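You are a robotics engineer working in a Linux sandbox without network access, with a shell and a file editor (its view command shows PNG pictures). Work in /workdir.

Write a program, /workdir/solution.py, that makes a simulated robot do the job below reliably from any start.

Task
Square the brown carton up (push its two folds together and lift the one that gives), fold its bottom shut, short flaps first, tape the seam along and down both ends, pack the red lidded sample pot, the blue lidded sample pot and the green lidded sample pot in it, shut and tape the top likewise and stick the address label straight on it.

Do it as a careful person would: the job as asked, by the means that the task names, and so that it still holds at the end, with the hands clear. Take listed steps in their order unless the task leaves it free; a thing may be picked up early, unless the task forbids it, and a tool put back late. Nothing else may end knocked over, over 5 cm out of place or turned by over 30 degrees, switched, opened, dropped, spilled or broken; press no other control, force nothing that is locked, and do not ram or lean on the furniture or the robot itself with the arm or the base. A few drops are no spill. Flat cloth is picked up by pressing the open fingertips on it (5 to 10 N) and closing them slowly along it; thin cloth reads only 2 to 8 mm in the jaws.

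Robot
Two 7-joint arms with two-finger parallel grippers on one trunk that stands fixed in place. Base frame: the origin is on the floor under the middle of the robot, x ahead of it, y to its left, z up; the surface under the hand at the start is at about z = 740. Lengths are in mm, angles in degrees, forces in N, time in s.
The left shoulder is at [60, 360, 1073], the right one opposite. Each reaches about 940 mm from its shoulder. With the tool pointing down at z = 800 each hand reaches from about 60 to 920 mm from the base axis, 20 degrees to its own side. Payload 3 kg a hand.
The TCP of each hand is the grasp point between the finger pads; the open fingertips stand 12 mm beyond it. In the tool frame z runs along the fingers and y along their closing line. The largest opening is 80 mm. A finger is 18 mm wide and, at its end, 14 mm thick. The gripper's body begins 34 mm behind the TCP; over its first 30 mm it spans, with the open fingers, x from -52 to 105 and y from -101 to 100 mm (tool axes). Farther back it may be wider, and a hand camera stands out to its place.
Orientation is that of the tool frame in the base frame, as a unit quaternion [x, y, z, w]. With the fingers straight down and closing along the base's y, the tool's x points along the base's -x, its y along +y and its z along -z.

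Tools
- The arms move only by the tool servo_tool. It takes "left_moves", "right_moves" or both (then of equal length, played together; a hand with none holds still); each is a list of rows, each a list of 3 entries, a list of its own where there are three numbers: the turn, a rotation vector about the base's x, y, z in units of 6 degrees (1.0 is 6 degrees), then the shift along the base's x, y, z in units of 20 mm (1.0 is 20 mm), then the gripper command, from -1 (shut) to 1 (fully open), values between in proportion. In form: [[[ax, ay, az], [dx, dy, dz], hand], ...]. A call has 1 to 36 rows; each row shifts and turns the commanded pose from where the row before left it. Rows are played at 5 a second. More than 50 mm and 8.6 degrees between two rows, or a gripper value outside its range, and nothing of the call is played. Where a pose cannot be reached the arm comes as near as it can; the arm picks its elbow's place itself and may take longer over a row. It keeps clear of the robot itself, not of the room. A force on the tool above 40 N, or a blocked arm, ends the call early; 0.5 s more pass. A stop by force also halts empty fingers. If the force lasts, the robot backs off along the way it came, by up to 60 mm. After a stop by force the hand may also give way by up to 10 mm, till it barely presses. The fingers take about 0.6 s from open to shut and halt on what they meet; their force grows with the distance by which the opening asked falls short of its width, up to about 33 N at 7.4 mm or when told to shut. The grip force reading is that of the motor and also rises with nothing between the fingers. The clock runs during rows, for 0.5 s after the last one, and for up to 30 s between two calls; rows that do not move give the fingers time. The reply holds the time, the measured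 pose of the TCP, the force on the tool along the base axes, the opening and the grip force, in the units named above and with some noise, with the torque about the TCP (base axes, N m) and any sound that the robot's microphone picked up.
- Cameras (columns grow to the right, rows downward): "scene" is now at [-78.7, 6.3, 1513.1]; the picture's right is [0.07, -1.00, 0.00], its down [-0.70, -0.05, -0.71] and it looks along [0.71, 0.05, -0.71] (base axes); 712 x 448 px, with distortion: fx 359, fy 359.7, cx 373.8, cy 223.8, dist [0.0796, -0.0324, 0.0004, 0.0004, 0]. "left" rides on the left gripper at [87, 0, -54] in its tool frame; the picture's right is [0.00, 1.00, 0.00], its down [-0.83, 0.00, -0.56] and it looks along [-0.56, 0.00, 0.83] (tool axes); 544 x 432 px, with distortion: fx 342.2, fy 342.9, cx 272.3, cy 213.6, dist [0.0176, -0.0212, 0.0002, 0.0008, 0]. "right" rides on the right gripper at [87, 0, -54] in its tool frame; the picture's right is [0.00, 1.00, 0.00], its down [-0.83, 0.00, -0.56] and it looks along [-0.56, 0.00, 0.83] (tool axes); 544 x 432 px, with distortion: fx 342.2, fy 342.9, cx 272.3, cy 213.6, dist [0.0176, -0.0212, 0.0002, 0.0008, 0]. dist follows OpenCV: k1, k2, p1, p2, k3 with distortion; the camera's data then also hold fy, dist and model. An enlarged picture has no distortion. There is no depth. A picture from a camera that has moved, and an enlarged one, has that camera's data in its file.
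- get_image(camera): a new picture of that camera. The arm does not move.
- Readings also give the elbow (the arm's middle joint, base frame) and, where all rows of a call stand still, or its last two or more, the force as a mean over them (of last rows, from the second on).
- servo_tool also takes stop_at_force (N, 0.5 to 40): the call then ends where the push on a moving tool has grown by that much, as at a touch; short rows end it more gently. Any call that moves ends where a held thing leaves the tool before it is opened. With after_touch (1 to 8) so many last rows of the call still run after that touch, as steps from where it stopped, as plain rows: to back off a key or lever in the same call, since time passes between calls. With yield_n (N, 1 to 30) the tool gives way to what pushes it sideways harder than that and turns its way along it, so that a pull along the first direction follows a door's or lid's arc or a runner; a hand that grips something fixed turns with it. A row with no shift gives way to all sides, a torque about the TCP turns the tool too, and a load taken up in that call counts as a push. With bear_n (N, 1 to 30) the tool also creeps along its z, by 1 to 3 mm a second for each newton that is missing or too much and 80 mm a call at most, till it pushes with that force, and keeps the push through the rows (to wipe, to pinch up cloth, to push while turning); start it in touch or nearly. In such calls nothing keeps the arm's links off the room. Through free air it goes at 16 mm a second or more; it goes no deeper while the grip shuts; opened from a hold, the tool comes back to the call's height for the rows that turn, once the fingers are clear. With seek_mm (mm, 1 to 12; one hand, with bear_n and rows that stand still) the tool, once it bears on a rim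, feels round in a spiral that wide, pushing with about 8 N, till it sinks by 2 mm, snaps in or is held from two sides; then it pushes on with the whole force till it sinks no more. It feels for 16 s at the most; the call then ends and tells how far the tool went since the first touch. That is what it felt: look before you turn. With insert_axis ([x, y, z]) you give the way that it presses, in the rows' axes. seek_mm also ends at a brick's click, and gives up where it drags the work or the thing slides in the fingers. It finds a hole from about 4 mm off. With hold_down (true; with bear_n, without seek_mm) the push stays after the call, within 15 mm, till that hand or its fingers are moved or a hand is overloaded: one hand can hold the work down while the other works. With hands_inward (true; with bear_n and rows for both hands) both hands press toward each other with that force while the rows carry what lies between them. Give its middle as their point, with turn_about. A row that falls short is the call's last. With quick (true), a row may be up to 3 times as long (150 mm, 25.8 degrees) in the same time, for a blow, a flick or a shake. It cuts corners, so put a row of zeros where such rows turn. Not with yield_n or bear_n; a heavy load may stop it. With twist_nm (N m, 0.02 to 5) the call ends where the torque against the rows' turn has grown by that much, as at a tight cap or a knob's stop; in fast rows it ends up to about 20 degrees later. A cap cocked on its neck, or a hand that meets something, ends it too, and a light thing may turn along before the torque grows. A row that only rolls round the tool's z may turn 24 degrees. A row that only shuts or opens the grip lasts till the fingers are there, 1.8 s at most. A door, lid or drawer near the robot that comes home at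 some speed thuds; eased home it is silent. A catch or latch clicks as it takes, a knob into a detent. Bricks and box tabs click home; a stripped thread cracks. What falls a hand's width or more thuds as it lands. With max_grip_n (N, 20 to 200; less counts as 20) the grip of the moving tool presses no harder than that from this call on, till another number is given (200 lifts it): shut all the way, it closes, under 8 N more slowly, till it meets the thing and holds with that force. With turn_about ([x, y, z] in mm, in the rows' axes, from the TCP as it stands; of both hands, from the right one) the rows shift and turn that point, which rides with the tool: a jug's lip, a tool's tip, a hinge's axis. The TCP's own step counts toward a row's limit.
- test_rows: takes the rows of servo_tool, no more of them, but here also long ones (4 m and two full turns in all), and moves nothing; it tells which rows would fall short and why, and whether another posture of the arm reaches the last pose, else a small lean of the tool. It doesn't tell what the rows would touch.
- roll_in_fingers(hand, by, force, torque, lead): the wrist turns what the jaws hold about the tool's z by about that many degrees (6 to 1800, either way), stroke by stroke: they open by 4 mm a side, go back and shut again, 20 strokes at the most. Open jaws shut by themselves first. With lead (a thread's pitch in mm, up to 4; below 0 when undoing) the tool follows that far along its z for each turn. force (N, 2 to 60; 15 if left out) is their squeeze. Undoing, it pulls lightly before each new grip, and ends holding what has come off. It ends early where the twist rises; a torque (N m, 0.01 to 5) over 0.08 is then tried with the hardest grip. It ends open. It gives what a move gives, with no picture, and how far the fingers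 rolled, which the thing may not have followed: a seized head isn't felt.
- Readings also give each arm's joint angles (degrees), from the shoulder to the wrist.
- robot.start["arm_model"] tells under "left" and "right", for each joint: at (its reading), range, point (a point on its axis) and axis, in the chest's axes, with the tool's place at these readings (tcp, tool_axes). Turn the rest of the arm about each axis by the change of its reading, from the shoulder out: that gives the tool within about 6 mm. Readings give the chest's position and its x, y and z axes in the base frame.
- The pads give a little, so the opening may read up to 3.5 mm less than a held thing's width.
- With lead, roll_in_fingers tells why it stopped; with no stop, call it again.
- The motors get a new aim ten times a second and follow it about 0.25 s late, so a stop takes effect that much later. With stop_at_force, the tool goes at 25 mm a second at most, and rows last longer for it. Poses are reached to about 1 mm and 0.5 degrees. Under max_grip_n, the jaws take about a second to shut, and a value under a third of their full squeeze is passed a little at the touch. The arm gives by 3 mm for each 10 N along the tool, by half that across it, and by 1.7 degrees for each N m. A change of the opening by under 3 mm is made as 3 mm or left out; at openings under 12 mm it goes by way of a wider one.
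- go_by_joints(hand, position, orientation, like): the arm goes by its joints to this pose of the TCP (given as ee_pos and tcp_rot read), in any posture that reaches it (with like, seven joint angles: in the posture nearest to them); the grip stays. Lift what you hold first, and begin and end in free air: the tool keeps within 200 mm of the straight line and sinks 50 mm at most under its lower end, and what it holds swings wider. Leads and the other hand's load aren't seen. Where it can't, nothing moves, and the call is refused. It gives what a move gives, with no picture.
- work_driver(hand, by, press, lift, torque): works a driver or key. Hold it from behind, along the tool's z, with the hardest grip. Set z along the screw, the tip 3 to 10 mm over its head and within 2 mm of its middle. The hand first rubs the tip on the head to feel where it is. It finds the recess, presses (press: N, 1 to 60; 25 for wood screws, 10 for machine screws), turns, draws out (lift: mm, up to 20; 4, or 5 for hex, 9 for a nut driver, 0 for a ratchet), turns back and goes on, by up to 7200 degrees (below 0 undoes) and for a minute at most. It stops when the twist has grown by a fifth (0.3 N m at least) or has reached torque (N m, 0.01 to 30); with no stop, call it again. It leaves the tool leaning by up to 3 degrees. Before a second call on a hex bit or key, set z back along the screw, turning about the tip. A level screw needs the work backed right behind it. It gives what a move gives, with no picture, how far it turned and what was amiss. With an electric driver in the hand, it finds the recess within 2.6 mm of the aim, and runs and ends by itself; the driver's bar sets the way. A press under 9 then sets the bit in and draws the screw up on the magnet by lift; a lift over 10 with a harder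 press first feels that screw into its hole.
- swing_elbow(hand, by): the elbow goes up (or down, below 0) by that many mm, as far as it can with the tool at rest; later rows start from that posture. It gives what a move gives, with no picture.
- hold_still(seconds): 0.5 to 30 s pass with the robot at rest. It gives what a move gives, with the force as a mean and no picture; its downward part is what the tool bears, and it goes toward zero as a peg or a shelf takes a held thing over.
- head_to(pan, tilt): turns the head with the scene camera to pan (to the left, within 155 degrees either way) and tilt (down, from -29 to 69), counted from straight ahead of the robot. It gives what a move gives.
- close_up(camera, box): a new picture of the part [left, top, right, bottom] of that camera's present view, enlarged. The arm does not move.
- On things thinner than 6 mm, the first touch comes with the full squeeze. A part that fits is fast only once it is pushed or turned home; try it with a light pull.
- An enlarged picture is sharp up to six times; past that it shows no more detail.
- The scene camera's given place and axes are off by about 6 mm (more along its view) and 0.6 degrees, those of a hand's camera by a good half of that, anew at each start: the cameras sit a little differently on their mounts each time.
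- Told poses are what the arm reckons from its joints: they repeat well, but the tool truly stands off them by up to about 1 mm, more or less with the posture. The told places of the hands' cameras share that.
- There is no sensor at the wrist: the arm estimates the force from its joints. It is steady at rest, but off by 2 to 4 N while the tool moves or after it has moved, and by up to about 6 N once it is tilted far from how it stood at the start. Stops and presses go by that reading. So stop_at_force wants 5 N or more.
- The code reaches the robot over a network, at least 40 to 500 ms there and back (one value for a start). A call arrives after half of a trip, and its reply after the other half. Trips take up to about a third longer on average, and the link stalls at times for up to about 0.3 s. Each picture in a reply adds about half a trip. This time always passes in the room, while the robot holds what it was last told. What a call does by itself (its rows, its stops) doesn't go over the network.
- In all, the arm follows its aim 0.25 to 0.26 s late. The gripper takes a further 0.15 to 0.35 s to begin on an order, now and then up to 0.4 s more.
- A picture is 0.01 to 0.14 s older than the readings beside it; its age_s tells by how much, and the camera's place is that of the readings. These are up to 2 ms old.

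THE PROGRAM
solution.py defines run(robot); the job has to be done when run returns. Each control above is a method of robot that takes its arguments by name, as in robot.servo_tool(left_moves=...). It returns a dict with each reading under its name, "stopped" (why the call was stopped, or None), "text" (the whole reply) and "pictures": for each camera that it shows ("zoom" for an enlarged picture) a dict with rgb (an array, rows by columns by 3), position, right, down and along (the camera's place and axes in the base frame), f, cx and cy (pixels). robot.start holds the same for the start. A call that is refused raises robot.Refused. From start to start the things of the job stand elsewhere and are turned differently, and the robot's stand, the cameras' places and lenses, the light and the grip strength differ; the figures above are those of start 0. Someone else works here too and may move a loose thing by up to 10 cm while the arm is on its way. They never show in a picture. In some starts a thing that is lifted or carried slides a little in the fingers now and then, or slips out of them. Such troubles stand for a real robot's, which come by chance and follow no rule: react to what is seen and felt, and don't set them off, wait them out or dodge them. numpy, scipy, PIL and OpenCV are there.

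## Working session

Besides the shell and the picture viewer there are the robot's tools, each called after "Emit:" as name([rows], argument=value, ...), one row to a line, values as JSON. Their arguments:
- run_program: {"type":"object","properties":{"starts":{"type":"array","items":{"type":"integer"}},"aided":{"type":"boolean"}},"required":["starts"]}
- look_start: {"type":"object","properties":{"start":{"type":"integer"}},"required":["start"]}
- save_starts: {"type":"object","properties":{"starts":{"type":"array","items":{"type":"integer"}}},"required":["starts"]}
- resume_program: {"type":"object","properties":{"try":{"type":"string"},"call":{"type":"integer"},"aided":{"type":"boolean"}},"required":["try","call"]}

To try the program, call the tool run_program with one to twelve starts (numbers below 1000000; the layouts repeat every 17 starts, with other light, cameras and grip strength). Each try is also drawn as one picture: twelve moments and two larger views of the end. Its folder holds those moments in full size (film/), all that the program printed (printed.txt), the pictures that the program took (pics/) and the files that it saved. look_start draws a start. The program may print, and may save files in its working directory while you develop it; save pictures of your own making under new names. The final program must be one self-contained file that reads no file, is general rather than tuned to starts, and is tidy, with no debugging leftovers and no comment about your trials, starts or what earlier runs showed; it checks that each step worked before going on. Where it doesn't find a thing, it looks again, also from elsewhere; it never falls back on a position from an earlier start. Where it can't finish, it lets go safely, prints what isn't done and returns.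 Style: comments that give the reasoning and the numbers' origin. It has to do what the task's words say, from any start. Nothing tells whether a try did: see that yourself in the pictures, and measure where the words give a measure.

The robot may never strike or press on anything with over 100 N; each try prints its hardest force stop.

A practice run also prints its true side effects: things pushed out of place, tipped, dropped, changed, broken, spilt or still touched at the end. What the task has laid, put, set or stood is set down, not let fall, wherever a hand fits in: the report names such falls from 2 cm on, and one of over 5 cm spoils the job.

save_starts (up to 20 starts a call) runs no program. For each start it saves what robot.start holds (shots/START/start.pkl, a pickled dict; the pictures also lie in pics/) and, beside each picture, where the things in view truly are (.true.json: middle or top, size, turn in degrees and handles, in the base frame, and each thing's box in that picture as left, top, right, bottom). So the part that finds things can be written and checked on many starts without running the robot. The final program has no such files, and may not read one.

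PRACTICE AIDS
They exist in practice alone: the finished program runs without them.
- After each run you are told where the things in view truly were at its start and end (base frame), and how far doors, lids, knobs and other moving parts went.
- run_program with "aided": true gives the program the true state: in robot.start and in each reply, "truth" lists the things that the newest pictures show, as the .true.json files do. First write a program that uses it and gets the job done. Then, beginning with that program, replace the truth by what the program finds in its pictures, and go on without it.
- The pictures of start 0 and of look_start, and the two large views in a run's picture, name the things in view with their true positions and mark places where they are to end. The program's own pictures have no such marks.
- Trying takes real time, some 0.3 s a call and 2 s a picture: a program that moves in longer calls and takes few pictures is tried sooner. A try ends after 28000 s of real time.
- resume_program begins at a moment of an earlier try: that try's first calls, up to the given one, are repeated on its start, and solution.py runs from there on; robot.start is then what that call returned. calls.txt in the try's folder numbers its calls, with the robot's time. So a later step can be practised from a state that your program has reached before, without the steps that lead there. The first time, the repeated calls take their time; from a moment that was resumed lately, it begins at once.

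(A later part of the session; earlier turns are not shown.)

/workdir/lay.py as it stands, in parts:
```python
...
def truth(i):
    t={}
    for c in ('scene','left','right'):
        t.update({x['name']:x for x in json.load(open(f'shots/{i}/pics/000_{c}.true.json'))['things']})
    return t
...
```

View /workdir/runs/045_start2/film.png

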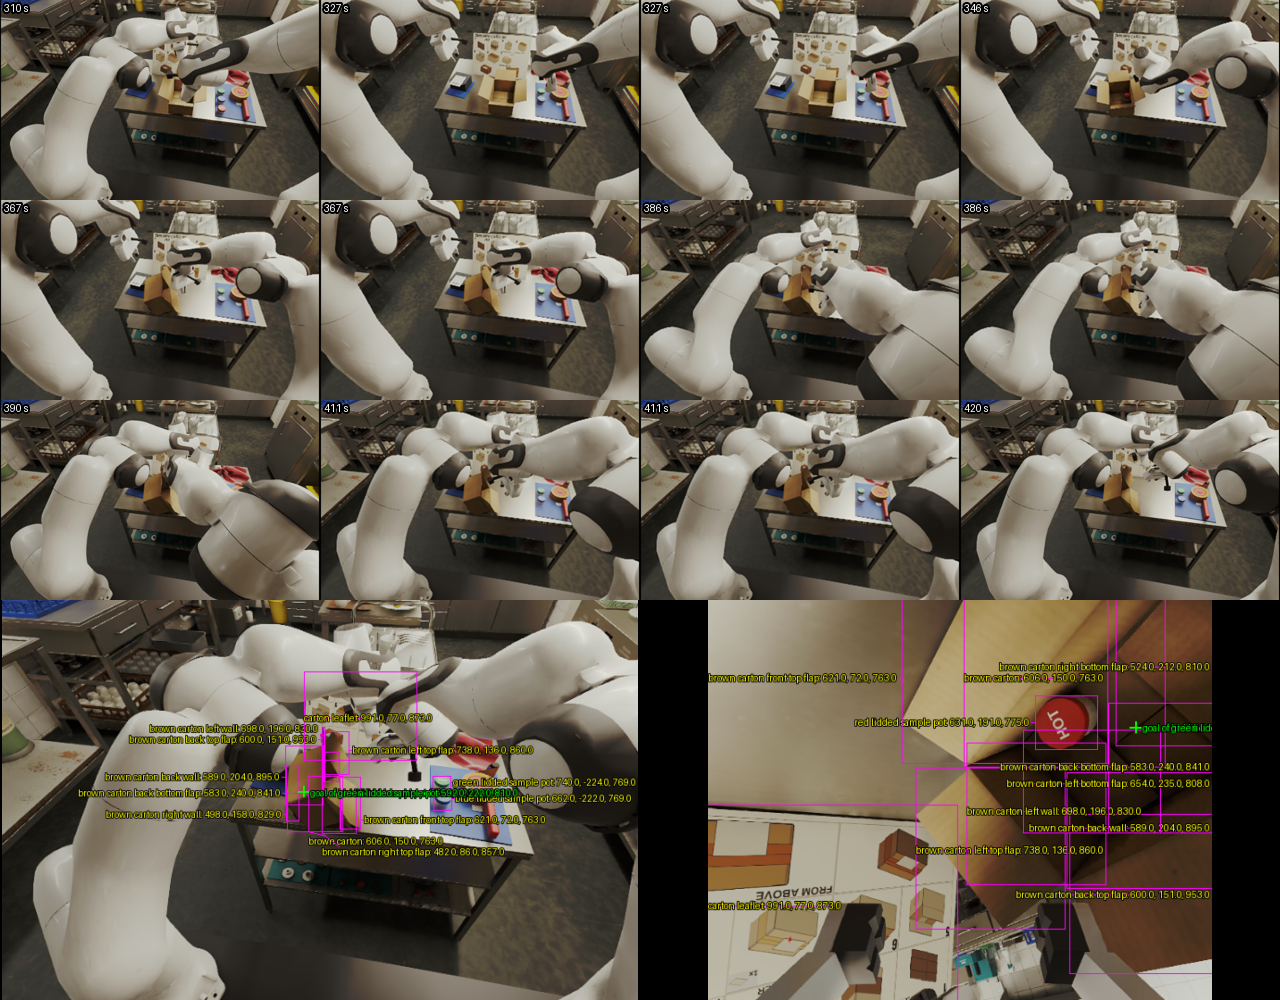

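```bash
cd /workdir; ls runs/044_start2/pics | head -30; sed -n '1,6p;176,184p' runs/044_start2/calls.txt | cut -c1-200; cat runs/044_start2/pics/$(ls runs/044_start2/pics | grep -v ^000 | grep json | head -2 | tail -1); python3 - <<'E'
import cv2,glob
for f in sorted(glob.glob('runs/044_start2/pics/*.png'))[:8]: print(f,cv2.imread(f).shape)
E
cat runs/035_start2/printed.txt | cut -c1-220; df -h /workdir | tail -1
```

```text
225_zoom.json
225_zoom.png
231_scene.json
231_scene.png
232_zoom.json
232_zoom.png
241_zoom.json
241_zoom.png
245_right.json
245_right.png
254_zoom.json
254_zoom.png
257_right.json
257_right.png
267_zoom.json
267_zoom.png
270_right.json
270_right.png
1 2.8 s servo_tool
2 4.1 s servo_tool
3 5.4 s servo_tool
4 8.2 s servo_tool
5 9.6 s servo_tool
6 9.6 s get_image
176 307.3 s close_up
177 310.1 s servo_tool
178 310.1 s close_up
179 310.9 s servo_tool
180 312.0 s hold_still
181 314.3 s servo_tool
182 317.3 s servo_tool
183 317.3 s get_image
184 317.4 s close_up
{"position": [-80.9, 12.9, 1510.6], "right": [0.1534, -0.9882, 0.0], "down": [-0.7179, -0.1115, -0.6871], "along": [0.679, 0.1054, -0.7265], "f": 351.9, "cx": 373.8, "cy": 223.8, "fy": 352.7, "dist": [0.0796, -0.0324, 0.0004, 0.0004, 0], "model": "radial", "age_s": 0.049}runs/044_start2/pics/225_zoom.png (449, 712, 3)
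runs/044_start2/pics/231_scene.png (448, 712, 3)
runs/044_start2/pics/232_zoom.png (449, 712, 3)
runs/044_start2/pics/241_zoom.png (449, 712, 3)
runs/044_start2/pics/245_right.png (432, 544, 3)
runs/044_start2/pics/254_zoom.png (449, 712, 3)
runs/044_start2/pics/257_right.png (432, 544, 3)
runs/044_start2/pics/267_zoom.png (449, 712, 3)
  [] bbf=-0 bw=91.1 fbf=0.2 lbf=0 ltf=0 lw=88.9 rbf=-0 rtf=-0 rw=88.9 ([557.0, 20.0, 866.0], -90.0, 90)
[629.  19. 922.] 0.0
90 t88 L p[621.6 132.3 935.4] d[ 0.6 -2.5  2.5] F[-0.8 -0.6  4.7] g80.0 R p[620.5 -94.9 935.6] d[-0.5  1.9  2.7] F[0.6 3.1 4. ] g80.0
  [] bbf=-0 btf=0.4 bw=90.8 fbf=0.2 ftf=0.6 lbf=84.8 ltf=0 lw=89.2 rbf=83.6 rtf=-0 rw=89.2 ([557.0, 20.0, 866.0], -90.0, 90)
deep t91 L p[620.4 153.7 888.9] d[-0.6 -5.1  0.4] F[-0.5 -7.   1.4] g80.0 R p[ 619.5 -115.6  887.9] d[-1.5  5.2 -0.6] F[ 0.3 10.  -0.8] g80.0
  [] bbf=-0 btf=0.7 bw=90.8 fbf=0.2 ftf=0.4 lbf=172 ltf=0 lw=89.2 rbf=172 rtf=-0 rw=89.2 ([556.0, 20.0, 867.0], -90.0, 90)
  [rel] bbf=-0 btf=0.7 bw=91.8 fbf=0.2 ftf=0.4 lbf=91.3 ltf=0 lw=88.2 rbf=91.5 rtf=-0 rw=88.2 ([557.0, 19.0, 866.0], -89.0, 90)
[629.  19. 922.] 1.0
  [] bbf=-0 bw=92.8 fbf=-0.1 lbf=91.3 lw=87.2 rbf=91.4 ([623.0, -42.0, 866.0], 0.0, 90)
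[626.  30. 922.] 90.0
pre t117 L p[626.9 134.7 974.3] d[0.9 1.  0.5] F[-2.   3.1 -0.1] g60.2 R p[624.  -74.1 974.1] d[-2.  -0.4  0.3] F[-1.3  1.8 -0.1] g60.2
90 t122 L p[628.   57.6 941.9] d[2.  2.5 2.8] F[-1.1  5.5  6.5] g59.8 R p[625.6   3.3 942. ] d[-0.4 -1.6  2.9] F[ 0.6 -2.6  3. ] g60.2
  [] bbf=86.2 btf=1.3 bw=92.8 fbf=85.8 ftf=0.3 lbf=91.2 lw=87.2 rbf=91.3 rtf=-0 rw=87.2 ([624.0, -41.0, 866.0], 0.0, 90)
  [rel] bbf=42.2 btf=1.2 bw=92.8 fbf=42.2 ftf=0.4 lbf=91.2 ltf=0 lw=87.2 rbf=91.3 rw=87.2 ([623.0, -42.0, 866.0], 0.0, 90)
  [] bbf=42.2 btf=1.2 bw=92.8 fbf=42.2 lbf=91.2 ltf=0 lw=87.2 rbf=91.3 rtf=-0 rw=87.2 ([623.0, -42.0, 866.0], 0.0, 90)
[626.  30. 922.] 90.0
hold t134 L p[558.1  29.7 938.3] d[ 0.6 -0.3  7.2] F[-2.6  0.  16.9] g49.0
  [] bbf=90.4 btf=1.1 bw=92.8 fbf=90.4 ftf=1.8 lbf=91.2 ltf=0 lw=87.2 rbf=91.3 rtf=-0 rw=87.2 ([623.0, -46.0, 866.0], 1.0, 90)
(array([625.5,  26. , 922. ]), 91.0) (array([557.5,  30. , 931.1]), array([[-0.9,  0. ,  0.5],
       [ 0. ,  1. , -0. ],
       [-0.5,  0. , -0.9]]))
gun t142 R p[ 641.5 -360.9  925.3] d[-2.4  0.5  0.3] F[-0.9  0.1 -5.2] g21.8
/dev/vda        252G  1.8G   80G   3% /
```

```bash
cd /workdir; python3 - <<'E'
exec(open('lay.py').read().split("if __name__")[0])
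for i in range(17):
    t=truth(i); d=pickle.load(open(f'shots/{i}/start.pkl','rb'))
    f=lambda k:(t[k]['centre'][:2],t[k]['yaw']) if k in t else None
    print(i,'C',f('brown carton'),'lab',f('address label'),'sb',f('sample board'),'gun',f('red tape gun'),[t[c+' lidded sample pot']['centre'][:2] for c in('red','blue','green')],'L',np.round(d['left_ee_pos']),'R',np.round(d['right_ee_pos']),np.round(d['pictures']['scene']['position']))
print(d.keys()); print({k:v for k,v in d['pictures']['left'].items() if k!='rgb'})
E
```

```text
0 C ([676.0, 52.0], -86.0) lab ([678.0, 265.0], -79.0) sb ([708.0, -322.0], -89.0) gun ([701.0, -362.0], 1.0) [[581.0, -239.0], [661.0, -238.0], [741.0, -236.0]] L [ 569.  151. 1022.] R [ 609. -340. 1055.] [ -79.    6. 1513.]
1 C ([714.0, 65.0], -94.0) lab ([689.0, 310.0], -83.0) sb ([709.0, -311.0], -96.0) gun ([698.0, -350.0], -6.0) [[594.0, -214.0], [673.0, -222.0], [752.0, -230.0]] L [ 622.  175. 1009.] R [ 652. -238. 1063.] [ -81.   32. 1519.]
2 C ([674.0, 77.0], -83.0) lab ([712.0, 337.0], -101.0) sb ([703.0, -308.0], -93.0) gun ([694.0, -347.0], -3.0) [[582.0, -216.0], [662.0, -220.0], [741.0, -224.0]] L [ 567.  222. 1076.] R [ 605. -319. 1044.] [ -81.   13. 1511.]
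3 C ([703.0, 80.0], -97.0) lab ([633.0, 302.0], -87.0) sb ([698.0, -334.0], -90.0) gun ([691.0, -373.0], 0.0) [[573.0, -248.0], [653.0, -249.0], [733.0, -249.0]] L [ 542.  266. 1024.] R [ 540. -216. 1067.] [ -78.   -4. 1513.]
4 C ([710.0, 177.0], -90.0) lab ([690.0, 437.0], -89.0) sb ([704.0, -214.0], -89.0) gun ([698.0, -254.0], 1.0) [[577.0, -132.0], [657.0, -130.0], [737.0, -129.0]] L [ 579.  391. 1011.] R [ 595. -123. 1065.] [ -79.   33. 1525.]
5 C ([716.0, 56.0], -89.0) lab ([649.0, 270.0], -73.0) sb ([702.0, -315.0], -88.0) gun ([696.0, -355.0], 2.0) [[574.0, -235.0], [653.0, -232.0], [733.0, -229.0]] L [ 538.  201. 1027.] R [ 531. -248. 1093.] [ -79.    2. 1513.]
6 C ([690.0, 52.0], -93.0) lab ([723.0, 316.0], -128.0) sb ([704.0, -322.0], -87.0) gun ([699.0, -362.0], 3.0) [[574.0, -245.0], [654.0, -240.0], [734.0, -236.0]] L [492. 172. 989.] R [ 616. -230. 1089.] [ -78.    2. 1513.]
7 C ([726.0, 122.0], -110.0) lab ([698.0, 365.0], -72.0) sb ([708.0, -263.0], -96.0) gun ([698.0, -302.0], -5.0) [[592.0, -167.0], [672.0, -175.0], [751.0, -182.0]] L [ 548.  317. 1063.] R [ 635. -226. 1048.] [ -81.   16. 1512.]
8 C ([674.0, 63.0], -93.0) lab ([691.0, 291.0], -55.0) sb ([707.0, -316.0], -91.0) gun ([700.0, -355.0], -1.0) [[583.0, -229.0], [663.0, -230.0], [743.0, -231.0]] L [ 650.  184. 1022.] R [ 603. -261. 1066.] [ -79.    8. 1513.]
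9 C ([698.0, 63.0], -86.0) lab ([684.0, 302.0], -88.0) sb ([704.0, -299.0], -86.0) gun ([700.0, -339.0], 4.0) [[574.0, -222.0], [653.0, -217.0], [733.0, -212.0]] L [545. 242. 985.] R [ 563. -323. 1093.] [ -79.    3. 1512.]
10 C ([675.0, 57.0], -92.0) lab ([757.0, 294.0], -97.0) sb ([708.0, -302.0], -92.0) gun ([700.0, -341.0], -2.0) [[587.0, -212.0], [667.0, -215.0], [746.0, -218.0]] L [ 513.  153. 1028.] R [ 532. -244. 1082.] [ -78.    6. 1514.]
11 C ([705.0, 62.0], -96.0) lab ([675.0, 279.0], -78.0) sb ([709.0, -308.0], -93.0) gun ([700.0, -347.0], -3.0) [[589.0, -216.0], [669.0, -221.0], [749.0, -225.0]] L [536. 142. 987.] R [ 639. -244. 1066.] [ -78.   -1. 1514.]
12 C ([693.0, 78.0], -85.0) lab ([728.0, 318.0], -111.0) sb ([708.0, -308.0], -88.0) gun ([701.0, -348.0], 2.0) [[580.0, -227.0], [660.0, -224.0], [739.0, -222.0]] L [ 490.  236. 1087.] R [ 519. -206. 1089.] [ -79.    9. 1513.]
13 C ([675.0, 62.0], -95.0) lab ([715.0, 286.0], -66.0) sb None gun None [[572.0, -240.0], [652.0, -238.0], [732.0, -237.0]] L [541. 151. 990.] R [ 480. -251. 1073.] [ -78.    3. 1514.]
14 C ([697.0, 70.0], -97.0) lab ([706.0, 328.0], -80.0) sb ([697.0, -339.0], -90.0) gun ([690.0, -378.0], 0.0) [[572.0, -253.0], [652.0, -253.0], [732.0, -254.0]] L [ 542.  238. 1000.] R [ 619. -313. 1079.] [ -78.    4. 1514.]
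15 C ([735.0, 50.0], -86.0) lab ([646.0, 283.0], -94.0) sb ([706.0, -324.0], -85.0) gun ([703.0, -364.0], 5.0) [[574.0, -250.0], [654.0, -243.0], [733.0, -236.0]] L [ 606.  231. 1086.] R [ 599. -240.  985.] [ -79.    4. 1513.]
16 C ([692.0, 73.0], -87.0) lab ([684.0, 306.0], -100.0) sb ([700.0, -325.0], -90.0) gun ([693.0, -365.0], 0.0) [[574.0, -241.0], [654.0, -241.0], [734.0, -240.0]] L [ 639.  199. 1028.] R [ 571. -309. 1018.] [ -77.   -2. 1515.]
dict_keys(['stopped', 'text', 'time', 'left_ee_pos', 'left_tcp_rot', 'left_force', 'left_wrist_torque', 'left_finger_gap', 'left_gripper_force', 'left_joint angles', 'left_elbow', 'right_ee_pos', 'right_tcp_rot', 'right_force', 'right_wrist_torque', 'right_finger_gap', 'right_gripper_force', 'right_joint angles', 'right_elbow', 'chest position', 'chest axes', 'head pan, tilt', 'pictures', 'arm_model'])
{'position': array([ 553.2,  200.2, 1080.7]), 'right': array([-0.,  1.,  0.]), 'down': array([0.8, 0. , 0.6]), 'along': array([ 0.6,  0. , -0.8]), 'f': 342.2, 'cx': 272.3, 'cy': 213.6, 'fy': 342.9, 'dist': array([ 0., -0.,  0.,  0.,  0.]), 'model': 'radial', 'age_s': 0.028}
```

```bash
cd /workdir; for r in 032 036 039 040; do echo == $r; cat runs/${r}_start2/printed.txt | cut -c1-200; done
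```

```text
== 032
(-125, -55, -35) t142 hand:[  -0.4 -126.4  -56.8] F[ 1.4  2.4 -2.4] g21.8 L[-3.9  2.8 12.4] truepsi -33.9 handpsi -34.2 f=90.4 b=90.4 []
(-118, -55, -35) t143 hand:[   1.6 -119.7  -55.3] F[ 1.2  2.2 -2.1] g21.8 L[-3.2  1.9 11.7]
(-114, -55, -35) t144 hand:[   1.  -115.8  -55.8] F[ 1.1  1.5 -2.5] g21.8 L[-3.2  1.9 11.8]
(-110, -55, -35) t144 hand:[   1.5 -115.4  -58.2] F[ 1.2 -1.4 -2. ] g21.8 L[-3.   2.3 11.6]
(-110, -40, -35) t146 hand:[   1.  -115.1  -43.3] F[ 0.6 -1.5 -4.1] g21.8 L[-2.6  3.3 11.4]
(-110, -20, -35) t147 hand:[   1.4 -114.5  -23. ] F[ 2.  -1.3 -4.2] g21.8 L[-2.7  3.7 12.5] truepsi -33.3 handpsi -34.0 f=90.4 b=90.4 []
(-110, -8, -35) t148 hand:[   1.5 -114.2  -10.5] F[ 1.1 -1.5 -4.3] g21.8 L[-3.3  3.2 12.9]
(-110, 2, -35) t150 hand:[   2.1 -112.8    1.8] F[ 0.7  0.8 -1.9] g21.8 L[-2.2  2.4 12.3]
(-108, 8, -35) t151 hand:[   1.4 -108.8    7.6] F[ 1.9  2.7 -2.9] g21.8 L[-2.4  2.2 12.2] truepsi -34.4 handpsi -34.9 f=90.4 b=90.4 []
(-102, 12, -30) t152 hand:[   0.4 -102.2   11.6] F[ 1.5  2.7 -3.3] g21.8 L[-2.2  1.6 11.9]
(-95, 12, -25) t154 hand:[ -0.5 -95.4  11.7] F[ 2.3  1.6 -2.9] g21.8 L[-2.7  2.  13. ] truepsi -24.3 handpsi -24.8 f=90.4 b=90.4 []
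(-85, 11, -20) t156 hand:[ -0.3 -84.7  11.7] F[0.6 2.7 0.2] g21.8 L[-2.5  2.  12.5]
(-70, 10, -20) t158 hand:[  0.  -69.3  11.8] F[1.2 2.4 0.1] g21.8 L[-2.5  1.7 12.7] truepsi -20.0 handpsi -20.3 f=90.4 b=90.4 []
(-50, 9, -20) t160 hand:[ -0.7 -48.1  11.4] F[0.7 0.8 4.8] g21.8 L[-2.4  2.4 12.4]
(-30, 9, -20) t161 hand:[ -0.7 -28.2  11.5] F[1.6 0.4 4.4] g21.8 L[-2.3  1.9 12.4] truepsi -20.6 handpsi -20.8 f=90.4 b=90.4 []
== 036
[8.5, 45.7, -14.1, 61.5, 83.5, 97.2, 96.6] [8.8, 14.6, 24.5, 127.8, -62.4, 24.1, 86.5]
   SHORT right 106.9 0.5 [9.5, 67.8, -9.9, 26.2, 85.0, 91.4, 111.5] ['ed as far as the arm can: row 4 (row 4: the arm is stretched; short by 20.0 mm and 0.0 degrees)']
(-135, 20, -25) t148 hand:[-97.4 -90.8  34.7] F[ 2.2  1.6 -6.9] g21.8 L[-2.8 -0.3 18. ]
   SHORT right 134.1 0.7 [9.7, 68.5, -9.8, 25.4, 84.8, 91.2, 111.7] ['ed as far as the arm can: row 1 (row 1: the arm is stretched; short by 16.0 mm and 0.0 degrees)']
(-130, -55, -25) t149 hand:[-95.5 -90.8  32.2] F[ 2.9  1.4 -6.8] g21.8 L[-3.4  0.  18.5]
[9.7, 68.5, -9.8, 25.4, 84.8, 91.2, 111.7] [8.8, 14.6, 24.4, 127.8, -62.4, 24.1, 86.5]
   SHORT right 113.2 0.6 [9.8, 69.1, -5.8, 25.7, 81.5, 88.8, 111.3] [' can: row 6 (row 6: joint 7 at its end (1 is at the shoulder); short by 6.0 mm and 0.0 degrees)']
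(-117, -55, -25) t152 hand:[-81.  -91.8  20.6] F[ 3.1  1.9 -6.9] g21.8 L[-3.4  0.2 18.3]
   SHORT right 101.8 1.1 [8.0, 69.6, 3.7, 26.0, 72.8, 86.4, 111.8] ['hed as far as the arm can: row 4 (row 4: the arm is stretched; short by 4.0 mm and 0.0 degrees)']
(-115, -55, -25) t154 hand:[-73.5 -88.3  13.5] F[ 1.3  1.7 -2.2] g21.8 L[-2.8 -0.2 18.2]
   SHORT right 88.9 1.5 [7.3, 71.0, 10.2, 25.2, 67.0, 84.4, 112.5] [' can: row 5 (row 5: joint 7 at its end (1 is at the shoulder); short by 5.0 mm and 0.0 degrees)']
(-113.5, -55, -25) t156 hand:[-62.6 -86.5   6.1] F[1.9 2.4 3.2] g22.7 L[-2.9  0.3 18. ]
   SHORT right 77.3 1.5 [6.8, 71.4, 14.5, 26.0, 62.8, 82.8, 112.2] [' can: row 4 (row 4: joint 7 at its end (1 is at the shoulder); short by 5.0 mm and 0.0 degrees)']
(-112, -55, -25) t157 hand:[-56.7 -86.3  -3.6] F[1.8 3.  1. ] g24.3 L[-3.1  0.6 18.2]
   SHORT right 66.2 1.3 [7.2, 71.8, 15.4, 26.5, 62.5, 81.6, 111.3] [' can: row 4 (row 4: joint 7 at its end (1 is at the shoulder); short by 5.0 mm and 0.0 degrees)']
(-110.5, -55, -25) t159 hand:[-46.4 -86.5 -11.2] F[4.  0.5 1.1] g25.3 L[-3.6  0.9 18.8]
   SHORT right 51.5 1.0 [7.4, 72.6, 16.8, 25.5, 60.8, 81.1, 111.4] ['hed as far as the arm can: row 2 (row 2: the arm is stretched; short by 5.0 mm and 0.0 degrees)']
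(-110.5, -35, -25) t160 hand:[-43.  -87.2 -14.5] F[2.7 2.4 1.2] g25.9 L[-2.9  0.7 18.4]
   SHORT right 46.8 1.5 [7.3, 72.7, 17.7, 25.5, 59.5, 80.6, 111.9] ['hed as far as the arm can: row 2 (row 2: the arm is stretched; short by 5.0 mm and 0.0 degrees)']
(-110.5, -8, -25) t161 hand:[-41.8 -86.5 -14.4] F[ 2.3  1.6 -0.2] g25.9 L[-3.1  0.6 18.1]
   SHORT right 46.8 1.1 [7.1, 73.0, 19.9, 25.1, 57.4, 80.1, 111.9] ['hed as far as the arm can: row 2 (row 2: the arm is stretched; short by 5.0 mm and 0.0 degrees)']
(-110, 2, -25) t162 hand:[-39.  -86.9 -14.2] F[2.5 1.7 1.1] g25.9 L[-3.1  0.4 18.5]
   SHORT right 46.6 1.3 [7.2, 72.8, 20.5, 25.4, 56.7, 79.5, 111.9] ['hed as far as the arm can: row 2 (row 2: the arm is stretched; short by 5.0 mm and 0.0 degrees)']
(-107, 8, -25) t163 hand:[-36.9 -88.  -15.2] F[ 3.   2.9 -0.5] g26.2 L[-2.9  0.2 18.1]
   SHORT right 8.2 0.9 [8.8, 71.5, 24.5, 25.1, 53.2, 76.1, 108.7] ['an: row 12 (row 12: joint 7 at its end (1 is at the shoulder); short by 5.0 mm and 0.0 degrees)']
(-100, 10, -20) t166 hand:[  -5.6 -100.6    3.1] F[ 2.9  0.5 -4.4] g23.7 L[-3.2  0.4 18.4]
(-85, 9.5, -10)heard: rip t169 hand:[ -0.7 -84.2   8.6] F[ 2.9  0.3 -4. ] g22.7 L[-2.9  0.2 18.7]
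(-30, 9.5, -10)heard: rip, rip t172 hand:[ -0.3 -29.8  10.1] F[ 3.3 -0.4  0.6] g22.4 L[-2.5  0.3 18.1] truepsi -12.0 handpsi -10.3 f=90.4 b=90.4 []
[-4.9, 37.0, 32.2, 83.3, 66.1, 59.9, 80.7] [8.9, 14.6, 24.4, 127.8, -62.4, 24.1, 86.5]
side t181 L p[625.6  81.4 938.4] d[1.1 0.9 6.4] F[-6.3  2.1 13.5] g80.0
[-4.8, 36.9, 32.1, 83.3, 66.1, 60.0, 80.9] [16.7, 21.1, 2.1, 115.8, 64.2, 46.7, -118.4]
(50, 9.5, 0)heard: rip, rip t184 hand:[-1.3 49.2 11.5] F[4.5 0.1 7.2] g22.1 L[-6.3  2.4 13.6]
(95, 9.5, 10)heard: rip, rip, rip t189 hand:[-1.  90.1 11.8] F[ 4.4 -2.1  8.9] g21.8 L[-5.7  2.1 13.2] truepsi 11.5 handpsi 11.1 b=90.4 f=90.3 []
[-12.5, 0.0, 39.6, 126.3, 95.1, 58.0, 44.7] [16.8, 21.1, 2.1, 115.8, 64.0, 46.5, -118.2]
== 039
(100, 11, 0) t191 hand:[-11.6 100.4  12.4] F[2.8 1.7 7.1] g21.8 L[-5.9  0.1 14.5]
(112, 13, 0) t192 hand:[-11.  110.6  10.4] F[ 4.7  1.1 -6.8] g21.8 L[-6.3  0.5 14.8]
(122, 6, 20) t197 hand:[-11.5 122.2   1.9] F[ 3.4  0.1 -5.6] g21.8 L[-6.1  1.3 15.3]
(124, -10, 50) t203 hand:[-13.5 123.6 -17.1] F[ 4.2  0.3 -5.6] g21.8 L[-4.9  0.4 13.8]
(117, -14, 52) t204 hand:[-12.6 117.3 -21.8] F[ 3.6  3.  -5.8] g21.8 L[-4.7  0.3 14. ]
(115, -14, 52) t205 hand:[-12.3 117.  -22.7] F[ 3.5  4.4 -5.2] g21.8 L[-4.3  0.1 13.8]
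(113, -14, 52) t206 hand:[-12.2 116.  -22.6] F[ 4.   5.6 -5.8] g22.1 L[-3.2  0.  13.2]
(113, -30, 52)heard: rip t207 hand:[-12.9 115.  -38.6] F[ 4.7  3.7 -5.4] g22.1 L[-2.9  0.  13.2]
(111, -30, 52) t208 hand:[-12.6 114.1 -38.6] F[ 4.   5.5 -5.5] g22.1 L[-2.8  0.1 13.2]
(111, -45, 52)heard: rip t209 hand:[-12.2 113.4 -54.1] F[ 4.4  4.8 -6. ] g22.1 L[-2.9  0.4 13.2]
(109, -45, 52) t210 hand:[-12.4 112.5 -53.8] F[ 3.4  6.  -5.9] g22.4 L[-2.5  0.2 12.9]
(109, -62, 52) t211 hand:[-12.5 112.  -71.9] F[ 2.9  4.4 -3.9] g22.4 L[-2.6  0.3 13.1]
[-52.0, 84.1, 83.2, 161.7, 1.3, -29.7, 38.2]
(112, -62, 47) t213 hand:[-12.8 111.5 -68.9] F[ 4.3  4.3 -7. ] g22.4 L[-3.   1.1 13.7]
(112, -62, 43) t214 hand:[-12.6 115.  -68.4] F[ 4.8  8.8 -3.8] g22.4 L[-1.2  0.4 12.8]
(112, -62, 40) t215 hand:[-13.  116.5 -67.9] F[ 4.8 10.4 -2.8] g22.4 L[ 1.6  0.1 12.8]
(112, -62, 37) t216 hand:[-12.7 117.7 -67.6] F[ 4.6 11.  -2.1] g22.4 L[ 3.1  0.2 12.3]
(112, -62, 34) t218 hand:[-12.1 119.7 -66.1] F[ 3.8 14.1  1.7] g22.4 L[ 4.   0.4 12.2]
(130, -55, 35) t219 hand:[-13.7 130.6 -61.3] F[ 2.9  0.2 -6.4] g21.8 L[ 2.1  1.3 12.6]
(150, -10, 20) t223 hand:[-13.8 148.9 -15.6] F[ 4.2  2.2 -7.7] g21.8 L[ 0.9  1.3 13.5]
(140, 50, 0)heard: snap t225 hand:[-14.8 139.5  46.9] F[ 2.6  1.6 -6.9] g21.8 L[ 0.8  1.1 13.1]
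[-59.4, 53.3, 102.4, 131.6, 33.6, 19.3, 87.6]
  [] bbf=90.4 btf=1.5 bw=92.7 fbf=90.2 lbf=91.1 ltf=0 lw=87.3 rbf=91.3 rw=87.3 ([631.0, -44.0, 866.0], 3.0, 90)
== 040
(112, -72, 52) t212 hand:[-12.8 112.  -79.6] F[ 3.9  3.2 -5.1] g22.4 L[-2.8  0.5 13.1]
(114, -82, 52) t214 hand:[-13.4 112.9 -88.6] F[ 4.6  1.5 -6. ] g22.4 L[-3.   0.2 13.2]
(116, -88, 52) t215 hand:[-13.1 115.3 -94.8] F[ 3.8  1.1 -5.8] g22.4 L[-2.9  0.2 13.2]
(117, -88, 47) t216 hand:[-13.  120.1 -95. ] F[ 4.1  6.9 -5.5] g22.4 L[ 0.1 -0.2 12.4]
(117, -88, 43) t218 hand:[-12.6 121.4 -93.5] F[ 3.9  8.9 -4. ] g22.1 L[ 2.2  0.3 11.9]
(117, -88, 40) t219 hand:[-10.7 123.6 -93.2] F[ 1.4 15.8  0.4] g22.1 L[ 3.7  1.3 11. ]
(117, -88, 37) t220 hand:[-11.7 121.9 -92.1] F[ 1.6 13.6  0.1] g22.1 L[ 5.2  2.8 10.3]
(117, -88, 34) t221 hand:[-11.6 121.2 -91.3] F[ 2.8 13.7  2.5] g22.1 L[ 4.2  4.6 11.7]
(130, -55, 35) t223 hand:[-13.  129.  -60.5] F[ 3.8  1.1 -7.9] g22.1 L[ 2.7  4.1 11.8]
(150, -10, 20) t228 hand:[-14.4 149.5 -15.2] F[ 3.2  1.9 -6.4] g22.1 L[ 1.9  3.6 12.4]
(140, 50, 0)heard: snap t229 hand:[-14.1 139.8  46.3] F[ 3.1  2.1 -7. ] g21.8 L[ 1.7  3.7 12.6]
[-59.2, 53.7, 102.2, 131.6, 33.3, 19.2, 87.7]
  [] bbf=90.4 btf=-0.9 bw=92.7 fbf=90.2 lbf=91.1 ltf=0 lw=87.3 rbf=91.3 rw=87.3 ([656.0, -33.0, 866.0], 11.0, 90)
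```

```bash
cd /workdir; for r in 012 013 014 015; do echo == $r; cat runs/${r}_start*/printed.txt | cut -c1-200 | head -16; done; cat runs/042_start2/printed.txt runs/043_start2/printed.txt | cut -c1-200 | head -24
```

```text
== 012
grip t6 L p[ 559.9  250.2 1000.5] d[-0.1  0.2  0.5] F[ 1.3 -0.1  1. ] g0.0 R p[ 645.9 -380.3  772.4] d[-0.1  0.  -0.6] F[-1.2 -1.5  1. ] g21.9
lift t11 L p[ 560.   250.1 1000.4] d[0.  0.1 0.4] F[ 0.8 -0.5 -0.8] g0.0 R p[ 645.6 -381.5  925.9] d[-0.4 -1.2 -1.1] F[-2.4  0.6 -4.9] g21.9
[0.15, 0.39, -0.24] 33.2
  [lift] bbf=0 fbf=0 lbf=0 lw=2 rbf=-0 rw=2 ([676.0, 52.0, 742.0], -86.0, 0)
{'name': 'red tape gun', 'centre': [702.0, -364.0, 931.0], 'size': [307.0, 125.0, 58.0], 'yaw': 1.0, 'tilt': 0, 'foot_top_z': [901.0, 961.0], 'handles': [[609.0, -383.0, 931.0]]}
  [up] btf=0 bw=178 fbf=0 lbf=0 lw=2 rtf=-0 rw=2 ([676.0, 52.0, 742.0], -86.0, 0)
{'name': 'red tape gun', 'centre': [761.0, -82.0, 1013.0], 'size': [307.0, 125.0, 58.0], 'yaw': 1.0, 'tilt': 90, 'foot_top_z': [847.0, 1179.0], 'handles': [[712.0, -83.0, 1095.0]]} [-8.1, 25.6, 26.2, 
   STOP in row 2 (right hand): the force on the tool changed by as much as 
touch t27 L p[681.9 130.3 760.8] d[1.9 0.3 5.8] F[ 0.3 -0.2  4.4] g0.0 R p[726.2 -75.5 958.9] d[0. 0. 0.] F[-1.3  0.6  2.2] g21.9
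797.8670906088453
press t28 L p[681.5 130.1 760.8] d[1.5 0.1 5.8] F[ 1.4 -0.7  4. ] g0.0 R p[724.7 -77.1 960.4] d[ 0.5 -1.1  4.5] F[-1.4  2.3  8.6] g21.9
  [t] btf=0.6 bw=178 fbf=0 ftf=0.2 lbf=0 ltf=0 lw=2 ([677.0, 52.0, 742.0], -86.0, 0)
pull t32 L p[681.1 130.  760.6] d[1.1 0.  5.6] F[1.  0.3 3.9] g0.0 R p[675.3 -77.  960.2] d[ 1.1 -1.   4.3] F[ 1.8 -0.4 10.2] g21.9
  [t] bw=178 fbf=0 ftf=0.2 lbf=0 ltf=0 lw=2 rw=2 ([677.0, 52.0, 742.0], -86.0, 0)
pull t35 L p[681.1 129.9 760.6] d[ 1.1 -0.1  5.6] F[ 1.  -0.6  3.5] g0.0 R p[614.9 -77.4 960.3] d[ 0.7 -1.4  4.4] F[ 2.4 -0.1 11.6] g21.9

== 013
gun t10 R p[ 653.5 -380.1  924.8] d[ 0.5  0.1 -0.2] F[-0.2  0.8 -4.4] g21.9
press t19 R p[659.9  85.8 952.3] d[-0.   1.8  5.6] F[-0.9  1.5  3.9] g21.9
pull t22 R p[596.2  81.  951.8] d[1.1 1.6 5.1] F[-0.8  1.4  5.2] g21.9
[]
lift t24 R p[595.   80.5 992.2] d[-0.1  1.1  0.5] F[-0.8  0.2 -5.1] g21.9
  [t] bbf=0 bw=178 fbf=0.1 ftf=0 lbf=0 ltf=0 lw=2 ([676.0, 52.0, 742.0], -86.0, 0)
press t30 R p[783.6  92.8 925.1] d[-20.   -1.2  10.1] F[2.1 2.5 5.4] g21.9
pull t33 R p[720.7  89.5 923.5] d[-18.1   0.    8.5] F[-3.   0.3  3. ] g21.9
[]
lift t35 R p[720.7  88.7 964.1] d[-18.1  -0.8   4.1] F[ 1.6  0.1 -4.7] g21.9
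  [t] btf=0 bw=178 fbf=0.1 ftf=0 lbf=0.3 ltf=0 lw=2 ([676.0, 52.0, 742.0], -86.0, 0)
press t40 R p[807.4 -35.  917.2] d[-18.6  -0.3  10.4] F[-0.3  3.3  3.3] g21.9
pull t43 R p[743.8 -39.6 915.4] d[-17.3  -0.3   8.6] F[0.2 3.9 2.9] g22.1
[]
lift t45 R p[743.3 -40.2 956.2] d[-17.8  -0.9   4.4] F[ 0.  -0.1 -5. ] g21.9
  [t] bbf=0 btf=0 bw=178 ftf=0 ltf=0 lw=2 rbf=-0 rtf=-0 rw=2 ([676.0, 52.0, 742.0], -86.0, 0)
== 014
p t5 L p[665.7 146.  760.8] d[ 0.2 -0.5  4.8] F[-4.5  3.2  9.4] g0.0 R p[ 699.  -120.8  764.1] d[0.6 0.7 6.1] F[-5.8 -1.1 12.8] g0.0
dragged t8 L p[614.7 154.7 760.8] d[ 2.7 -0.3  4.8] F[2.3 4.1 8.2] g0.0 R p[ 615.3 -114.4  764.3] d[3.3 0.6 6.3] F[ 4.8  0.3 10.6] g0.0
  [drag] bbf=0 btf=0 bw=178 fbf=0.1 lbf=0 ltf=0 lw=2 rbf=-0 rtf=0 rw=2 ([612.0, 85.0, 742.0], -90.0, 0)
push t16 L p[613.1 193.  753.6] d[ 1.1 14.9  0.6] F[-2.7 31.8  3.2] g70.1 R p[ 614.  -163.5  753.4] d[  2.  -15.5  -0.6] F[ -2.4 -32.8   2.6] g0.0
th10 t19 L p[612.8 193.5 753.5] d[0.8 6.9 0.5] F[ 0.2 16.2  0.7] g70.1 R p[ 612.8 -161.7  772. ] d[ 0.8 -7.2 -1.4] F[ -0.6 -15.6  -0.1] g0.0
  [10] bbf=0 bw=170.4 fbf=0.1 ftf=0.1 lbf=0 ltf=0 lw=9.6 rbf=-0 rtf=-0 rw=9.6 ([613.0, 85.0, 742.0], -90.0, 0)
th55 t25 L p[611.2 158.7 753.3] d[-0.8  1.5 -0.7] F[-2.3  5.7  0.2] g70.1 R p[ 613.  -150.9  864.2] d[ 1.  -1.6  0.4] F[ 0.9 -5.8  2.7] g0.0
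  [55] btf=0 bw=124.2 fbf=0.1 ftf=0.1 lbf=0 ltf=0 lw=55.8 rbf=-0 rtf=-0 rw=55.8 ([604.0, 45.0, 743.0], -94.0, 0)
   STOP in row 11 (right hand): the force on the tool passed its limit at 4
th85 t28 L p[611.  146.5 754.5] d[0. 0. 0.] F[-1.7 -2.   3.7] g70.1 R p[ 618.4 -131.8  868.3] d[0. 0. 0.] F[ 0.8 -1.8  0.4] g0.0
  [85] btf=0 bw=108.8 fbf=0.1 ftf=0.4 lbf=0 ltf=0 lw=71.2 rbf=-0 rtf=-0 rw=71.2 ([607.0, 32.0, 743.0], -92.0, 0)
   STOP in row 12 (right hand): the force on the tool passed its limit at 4
hold t31 L p[612.9 149.4 754.6] d[1.9 2.9 0.1] F[-1.5  3.1  1.4] g70.1 R p[ 619.6 -123.5  870.6] d[0. 0. 0.] F[-0.7 -4.   1.1] g0.0
  [left off] bbf=0 btf=0 bw=150.3 lbf=0 ltf=0 lw=29.7 rbf=-0 rtf=-0 rw=29.7 ([605.0, 92.0, 742.0], -90.0, 0)
124 t37 L p[611.8 228.7 973.8] d[ 0.8  2.2 -0.7] F[-0.5  2.   0.6] g70.1 R p[611.3 -22.5 826.7] d[-0.7  1.2 -0.4] F[-1.2 -1.  -0.9] g0.0
  [] bbf=0 btf=0 bw=151.8 fbf=0.2 ftf=0.3 ltf=0 lw=28.2 rbf=-0 rtf=-0 rw=28.2 ([605.0, 92.0, 742.0], -90.0, 0)
== 015
p t5 L p[665.3 146.4 760.9] d[-0.2 -0.1  4.9] F[-3.9  3.5  8.7] g0.0 R p[ 698.7 -120.8  764. ] d[0.3 0.7 6. ] F[-6.1 -1.9 14.8] g0.0
dragged t8 L p[615.2 154.5 760.8] d[ 3.2 -0.5  4.8] F[2.4 3.1 7.7] g0.0 R p[ 615.2 -114.9  764.3] d[3.2 0.1 6.3] F[ 3.5 -1.9 10.4] g0.0
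  [drag] bbf=0 btf=0 bw=178 fbf=0.1 lbf=0 ltf=0 lw=2 rbf=-0 rtf=-0 rw=2 ([613.0, 85.0, 742.0], -90.0, 0)
push t16 L p[614.4 193.5 752.9] d[ 1.4 15.4 -0.1] F[-2.8 31.4  3.4] g70.1 R p[ 614.2 -163.1  753.8] d[  1.2 -15.1  -0.2] F[ -3.1 -32.2   3. ] g70.1
th10 t19 L p[613.9 193.5 752.9] d[ 0.9  6.9 -0.1] F[-1.4 15.7  0.9] g70.1 R p[ 613.5 -161.9  771.7] d[ 0.5 -7.4 -1.7] F[ -1.4 -15.9  -1. ] g70.1
th55 t23 L p[613.  171.8 754.3] d[0.  1.8 0.1] F[-2.4  4.1 -0.8] g70.1 R p[ 612.7 -132.5  863.9] d[-0.3 -0.9  0.1] F[-1.3 -4.3  0.2] g69.8
th90 t26 L p[613.7 164.6 755. ] d[ 0.7  3.7 -0.6] F[-0.6  9.6 -3.9] g70.1 R p[613.5 -70.4 889.4] d[ 0.5 -3.9  0.3] F[-1.8 -9.6  2.3] g69.8
  [top] bbf=-0 btf=-0 bw=93 fbf=0.1 lbf=0 ltf=0 lw=87 rbf=-0 rtf=-0 rw=87 ([614.0, 25.0, 763.0], -90.0, 12)
  [rel] bbf=-0 bw=131.2 fbf=0.1 ftf=0.1 lbf=0 ltf=0 lw=48.8 rbf=-0 rtf=-0 rw=48.8 ([616.0, 47.0, 742.0], -89.0, 0)
  [done] bbf=-0 bw=143.7 fbf=0.1 ftf=0.1 lbf=0 ltf=0 lw=36.3 rbf=-0 ([616.0, 50.0, 742.0], -89.0, 0)
G [514.  -64.6 824.9]
pre t38 L p[453.5 -66.8 826.3] d[-0.5 -1.1  1.4] F[-1.6  1.3 -0.1] g40.0
[46.2, 42.1, 18.6, 125.8, -122.2, 93.7, 72.2]
grip t41 L p[513.8 -64.9 825.8] d[-0.2 -0.3  0.9] F[-2.  -0.8  0.1] g3.2
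  [grip] bbf=0.2 btf=-0 bw=145 fbf=0.1 ftf=0.1 lbf=0 lw=35 rbf=-0 rtf=-0 rw=35 ([617.0, 51.0, 742.0], -89.0, 0)
  [up30] bbf=1.1 btf=-0 bw=135 fbf=0.1 ftf=0.1 lbf=0 lw=45 rbf=-0 rtf=-0 rw=45 ([614.0, 34.0, 750.0], -89.0, 2)
pre t288 L p[633.1  79.1 923.3] d[-0.3  0.3  3.4] F[-3.8 -0.1  8. ] g50.2 R p[632.1 -28.9 922.1] d[ 0.5 -0.1  2.2] F[-0.7  2.3  4.8] g49.9
60 t291 L p[633.9 142.8 897. ] d[-0.7 -1.9  1.6] F[-4.6 -2.5  3.9] g50.2 R p[630.4 -93.  896.9] d[-0.   1.7  1.5] F[-1.7  6.3  2.5] g49.9
  [] bbf=90.2 btf=-57.6 bw=92.7 fbf=90.1 ftf=-56.9 lbf=89.9 ltf=1 lw=87.3 rbf=89.9 rtf=1.3 rw=87.3 ([635.0, -48.0, 797.0], 179.0, 90)
top t294 L p[634.4 144.6 840. ] d[-0.2  0.6  1.7] F[-3.7  1.7  4.6] g49.9 R p[630.8 -94.5 840.2] d[ 0.4 -0.5  1.9] F[-1.1  2.   3.9] g49.9
  [] bbf=90.2 btf=-123.4 bw=92.7 fbf=90.1 ftf=-124.2 lbf=89.8 ltf=1 lw=87.3 rbf=89.8 rtf=1.3 rw=87.3 ([635.0, -47.0, 797.0], 179.0, 90)
  [rel] bbf=90.1 btf=-63.6 bw=92.7 fbf=90.1 ftf=-64 lbf=89.8 ltf=1 lw=87.3 rbf=89.8 rtf=1.3 rw=87.3 ([635.0, -47.0, 797.0], 179.0, 90)
pre t303 L p[746.9  27.8 902.8] d[-0.7  0.5 -1. ] F[-2.1  0.9  0.2] g44.2 R p[517.5  22.9 904.5] d[0.1 0.2 0.7] F[-1.8  1.7 -0.9] g43.8
[30.7, 46.6, -11.5, 76.6, 33.7, 54.4, 93.2] [4.8, 21.2, 33.6, 126.3, 10.8, 24.2, 116.7]
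90 t306 L p[793.6  26.  868.5] d[-0.7 -0.5  2.9] F[-3.   1.9  4.9] g44.2 R p[471.1  23.6 868. ] d[0.4 0.1 2.4] F[0.5 1.  3.4] g44.2
  [] bbf=90.1 btf=-63.5 bw=92.7 ftf=-63.9 lbf=89.8 ltf=-84.6 lw=87.3 rbf=89.8 rtf=-85.1 rw=87.3 ([634.0, -48.0, 797.0], 178.0, 90)
deep t307 L p[793.2  26.1 856.9] d[-0.4 -0.4  5.1] F[-2.  -0.6  8.8] g44.2 R p[472.   23.6 855.2] d[0.6 0.1 3.4] F[-1.3  0.2  6.5] g44.2
  [] bbf=90.1 btf=-63.5 bw=92.7 ftf=-63.9 lbf=89.8 ltf=-107.2 lw=87.3 rbf=89.8 rtf=-110.2 rw=87.3 ([634.0, -48.0, 797.0], 178.0, 90)
  [rel] btf=-63.5 bw=92.7 fbf=90.1 ftf=-63.9 lbf=89.8 ltf=-53.6 lw=87.3 rbf=89.8 rtf=-55.4 rw=87.3 ([634.0, -48.0, 797.0], 178.0, 90)
pre t314 L p[634.4 167.  878.5] d[-0.6  0.2 -0.4] F[-3.5  2.   0.2] g49.9 R p[ 630.4 -116.1  879.5] d[0.4 0.7 0.6] F[-0.6  0.8 -2.6] g49.9
-20 t316 L p[633.5 135.3 901.5] d[-0.9  0.1 -0.2] F[-3.3  3.1 -0.1] g49.9 R p[630.1 -84.8 901.8] d[-0.5  0.4  0.1] F[-0.4  1.  -2.3] g49.9
  [] bbf=90.1 btf=-47.7 bw=92.7 fbf=90.1 ftf=-43 ltf=-53.4 lw=87.3 rbf=89.8 rtf=-55.2 rw=87.3 ([637.0, -48.0, 824.0], 179.0, 90)
top t319 L p[632.7  89.6 899.7] d[-0.9  2.  -0.3] F[-2.1  5.3 -1. ] g49.9 R p[632.5 -39.1 901.2] d[ 1.1 -1.5  1.2] F[-0.7 -2.6 -2.5] g49.9
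  [] btf=56.8 bw=92.7 fbf=90.1 ftf=-48.7 lbf=89.8 ltf=-53.2 lw=87.3 rbf=89.8 rtf=-55 rw=87.3 ([638.0, -44.0, 849.0], 179.0, 113)
  [rel] btf=6.8 bw=92.7 fbf=90.1 ftf=-49.6 ltf=-53.1 lw=87.3 rbf=89.8 rtf=-54.9 rw=87.3 ([637.0, -90.0, 797.0], 179.0, 90)
   SHORT left 101.3 1.0 [23.6, 66.9, -12.3, 27.4, 26.8, 82.0, 105.4] ['hed as far as the arm can: row 7 (row 7: the arm is stretched; short by 9.0 mm and 1.0 degrees)']
   SHORT right 102.4 0.2 [126.1, 37.6, -89.8, 128.0, 61.7, 58.8, 93.0] ['hed as far as the arm can: row 7 (row 7: the arm is stretched; short by 9.0 mm and 1.0 degrees)']
pre t327 L p[809.9  31.4 986.3] d[0. 0. 0.] F[-0.4  0.5  0. ] g0.0 R p[448.6  25.  987.8] d[0. 0. 0.] F[-0.8  0.1 -1.2] g0.0
0 t330 L p[750.2  26.6 913.7] d[0.2 0.4 0.3] F[-1.9  1.4 -0.5] g0.0 R p[515.   24.2 913.4] d[ 0.   0.4 -0. ] F[-2.1 -0.1 -0.9] g0.0
  [] bbf=90 btf=7.5 bw=92.7 fbf=90.1 ftf=-49.7 lbf=89.8 ltf=-53.6 lw=87.3 rbf=89.8 rtf=-55.4 rw=87.3 ([636.0, -91.0, 797.0], 179.0, 90)
```

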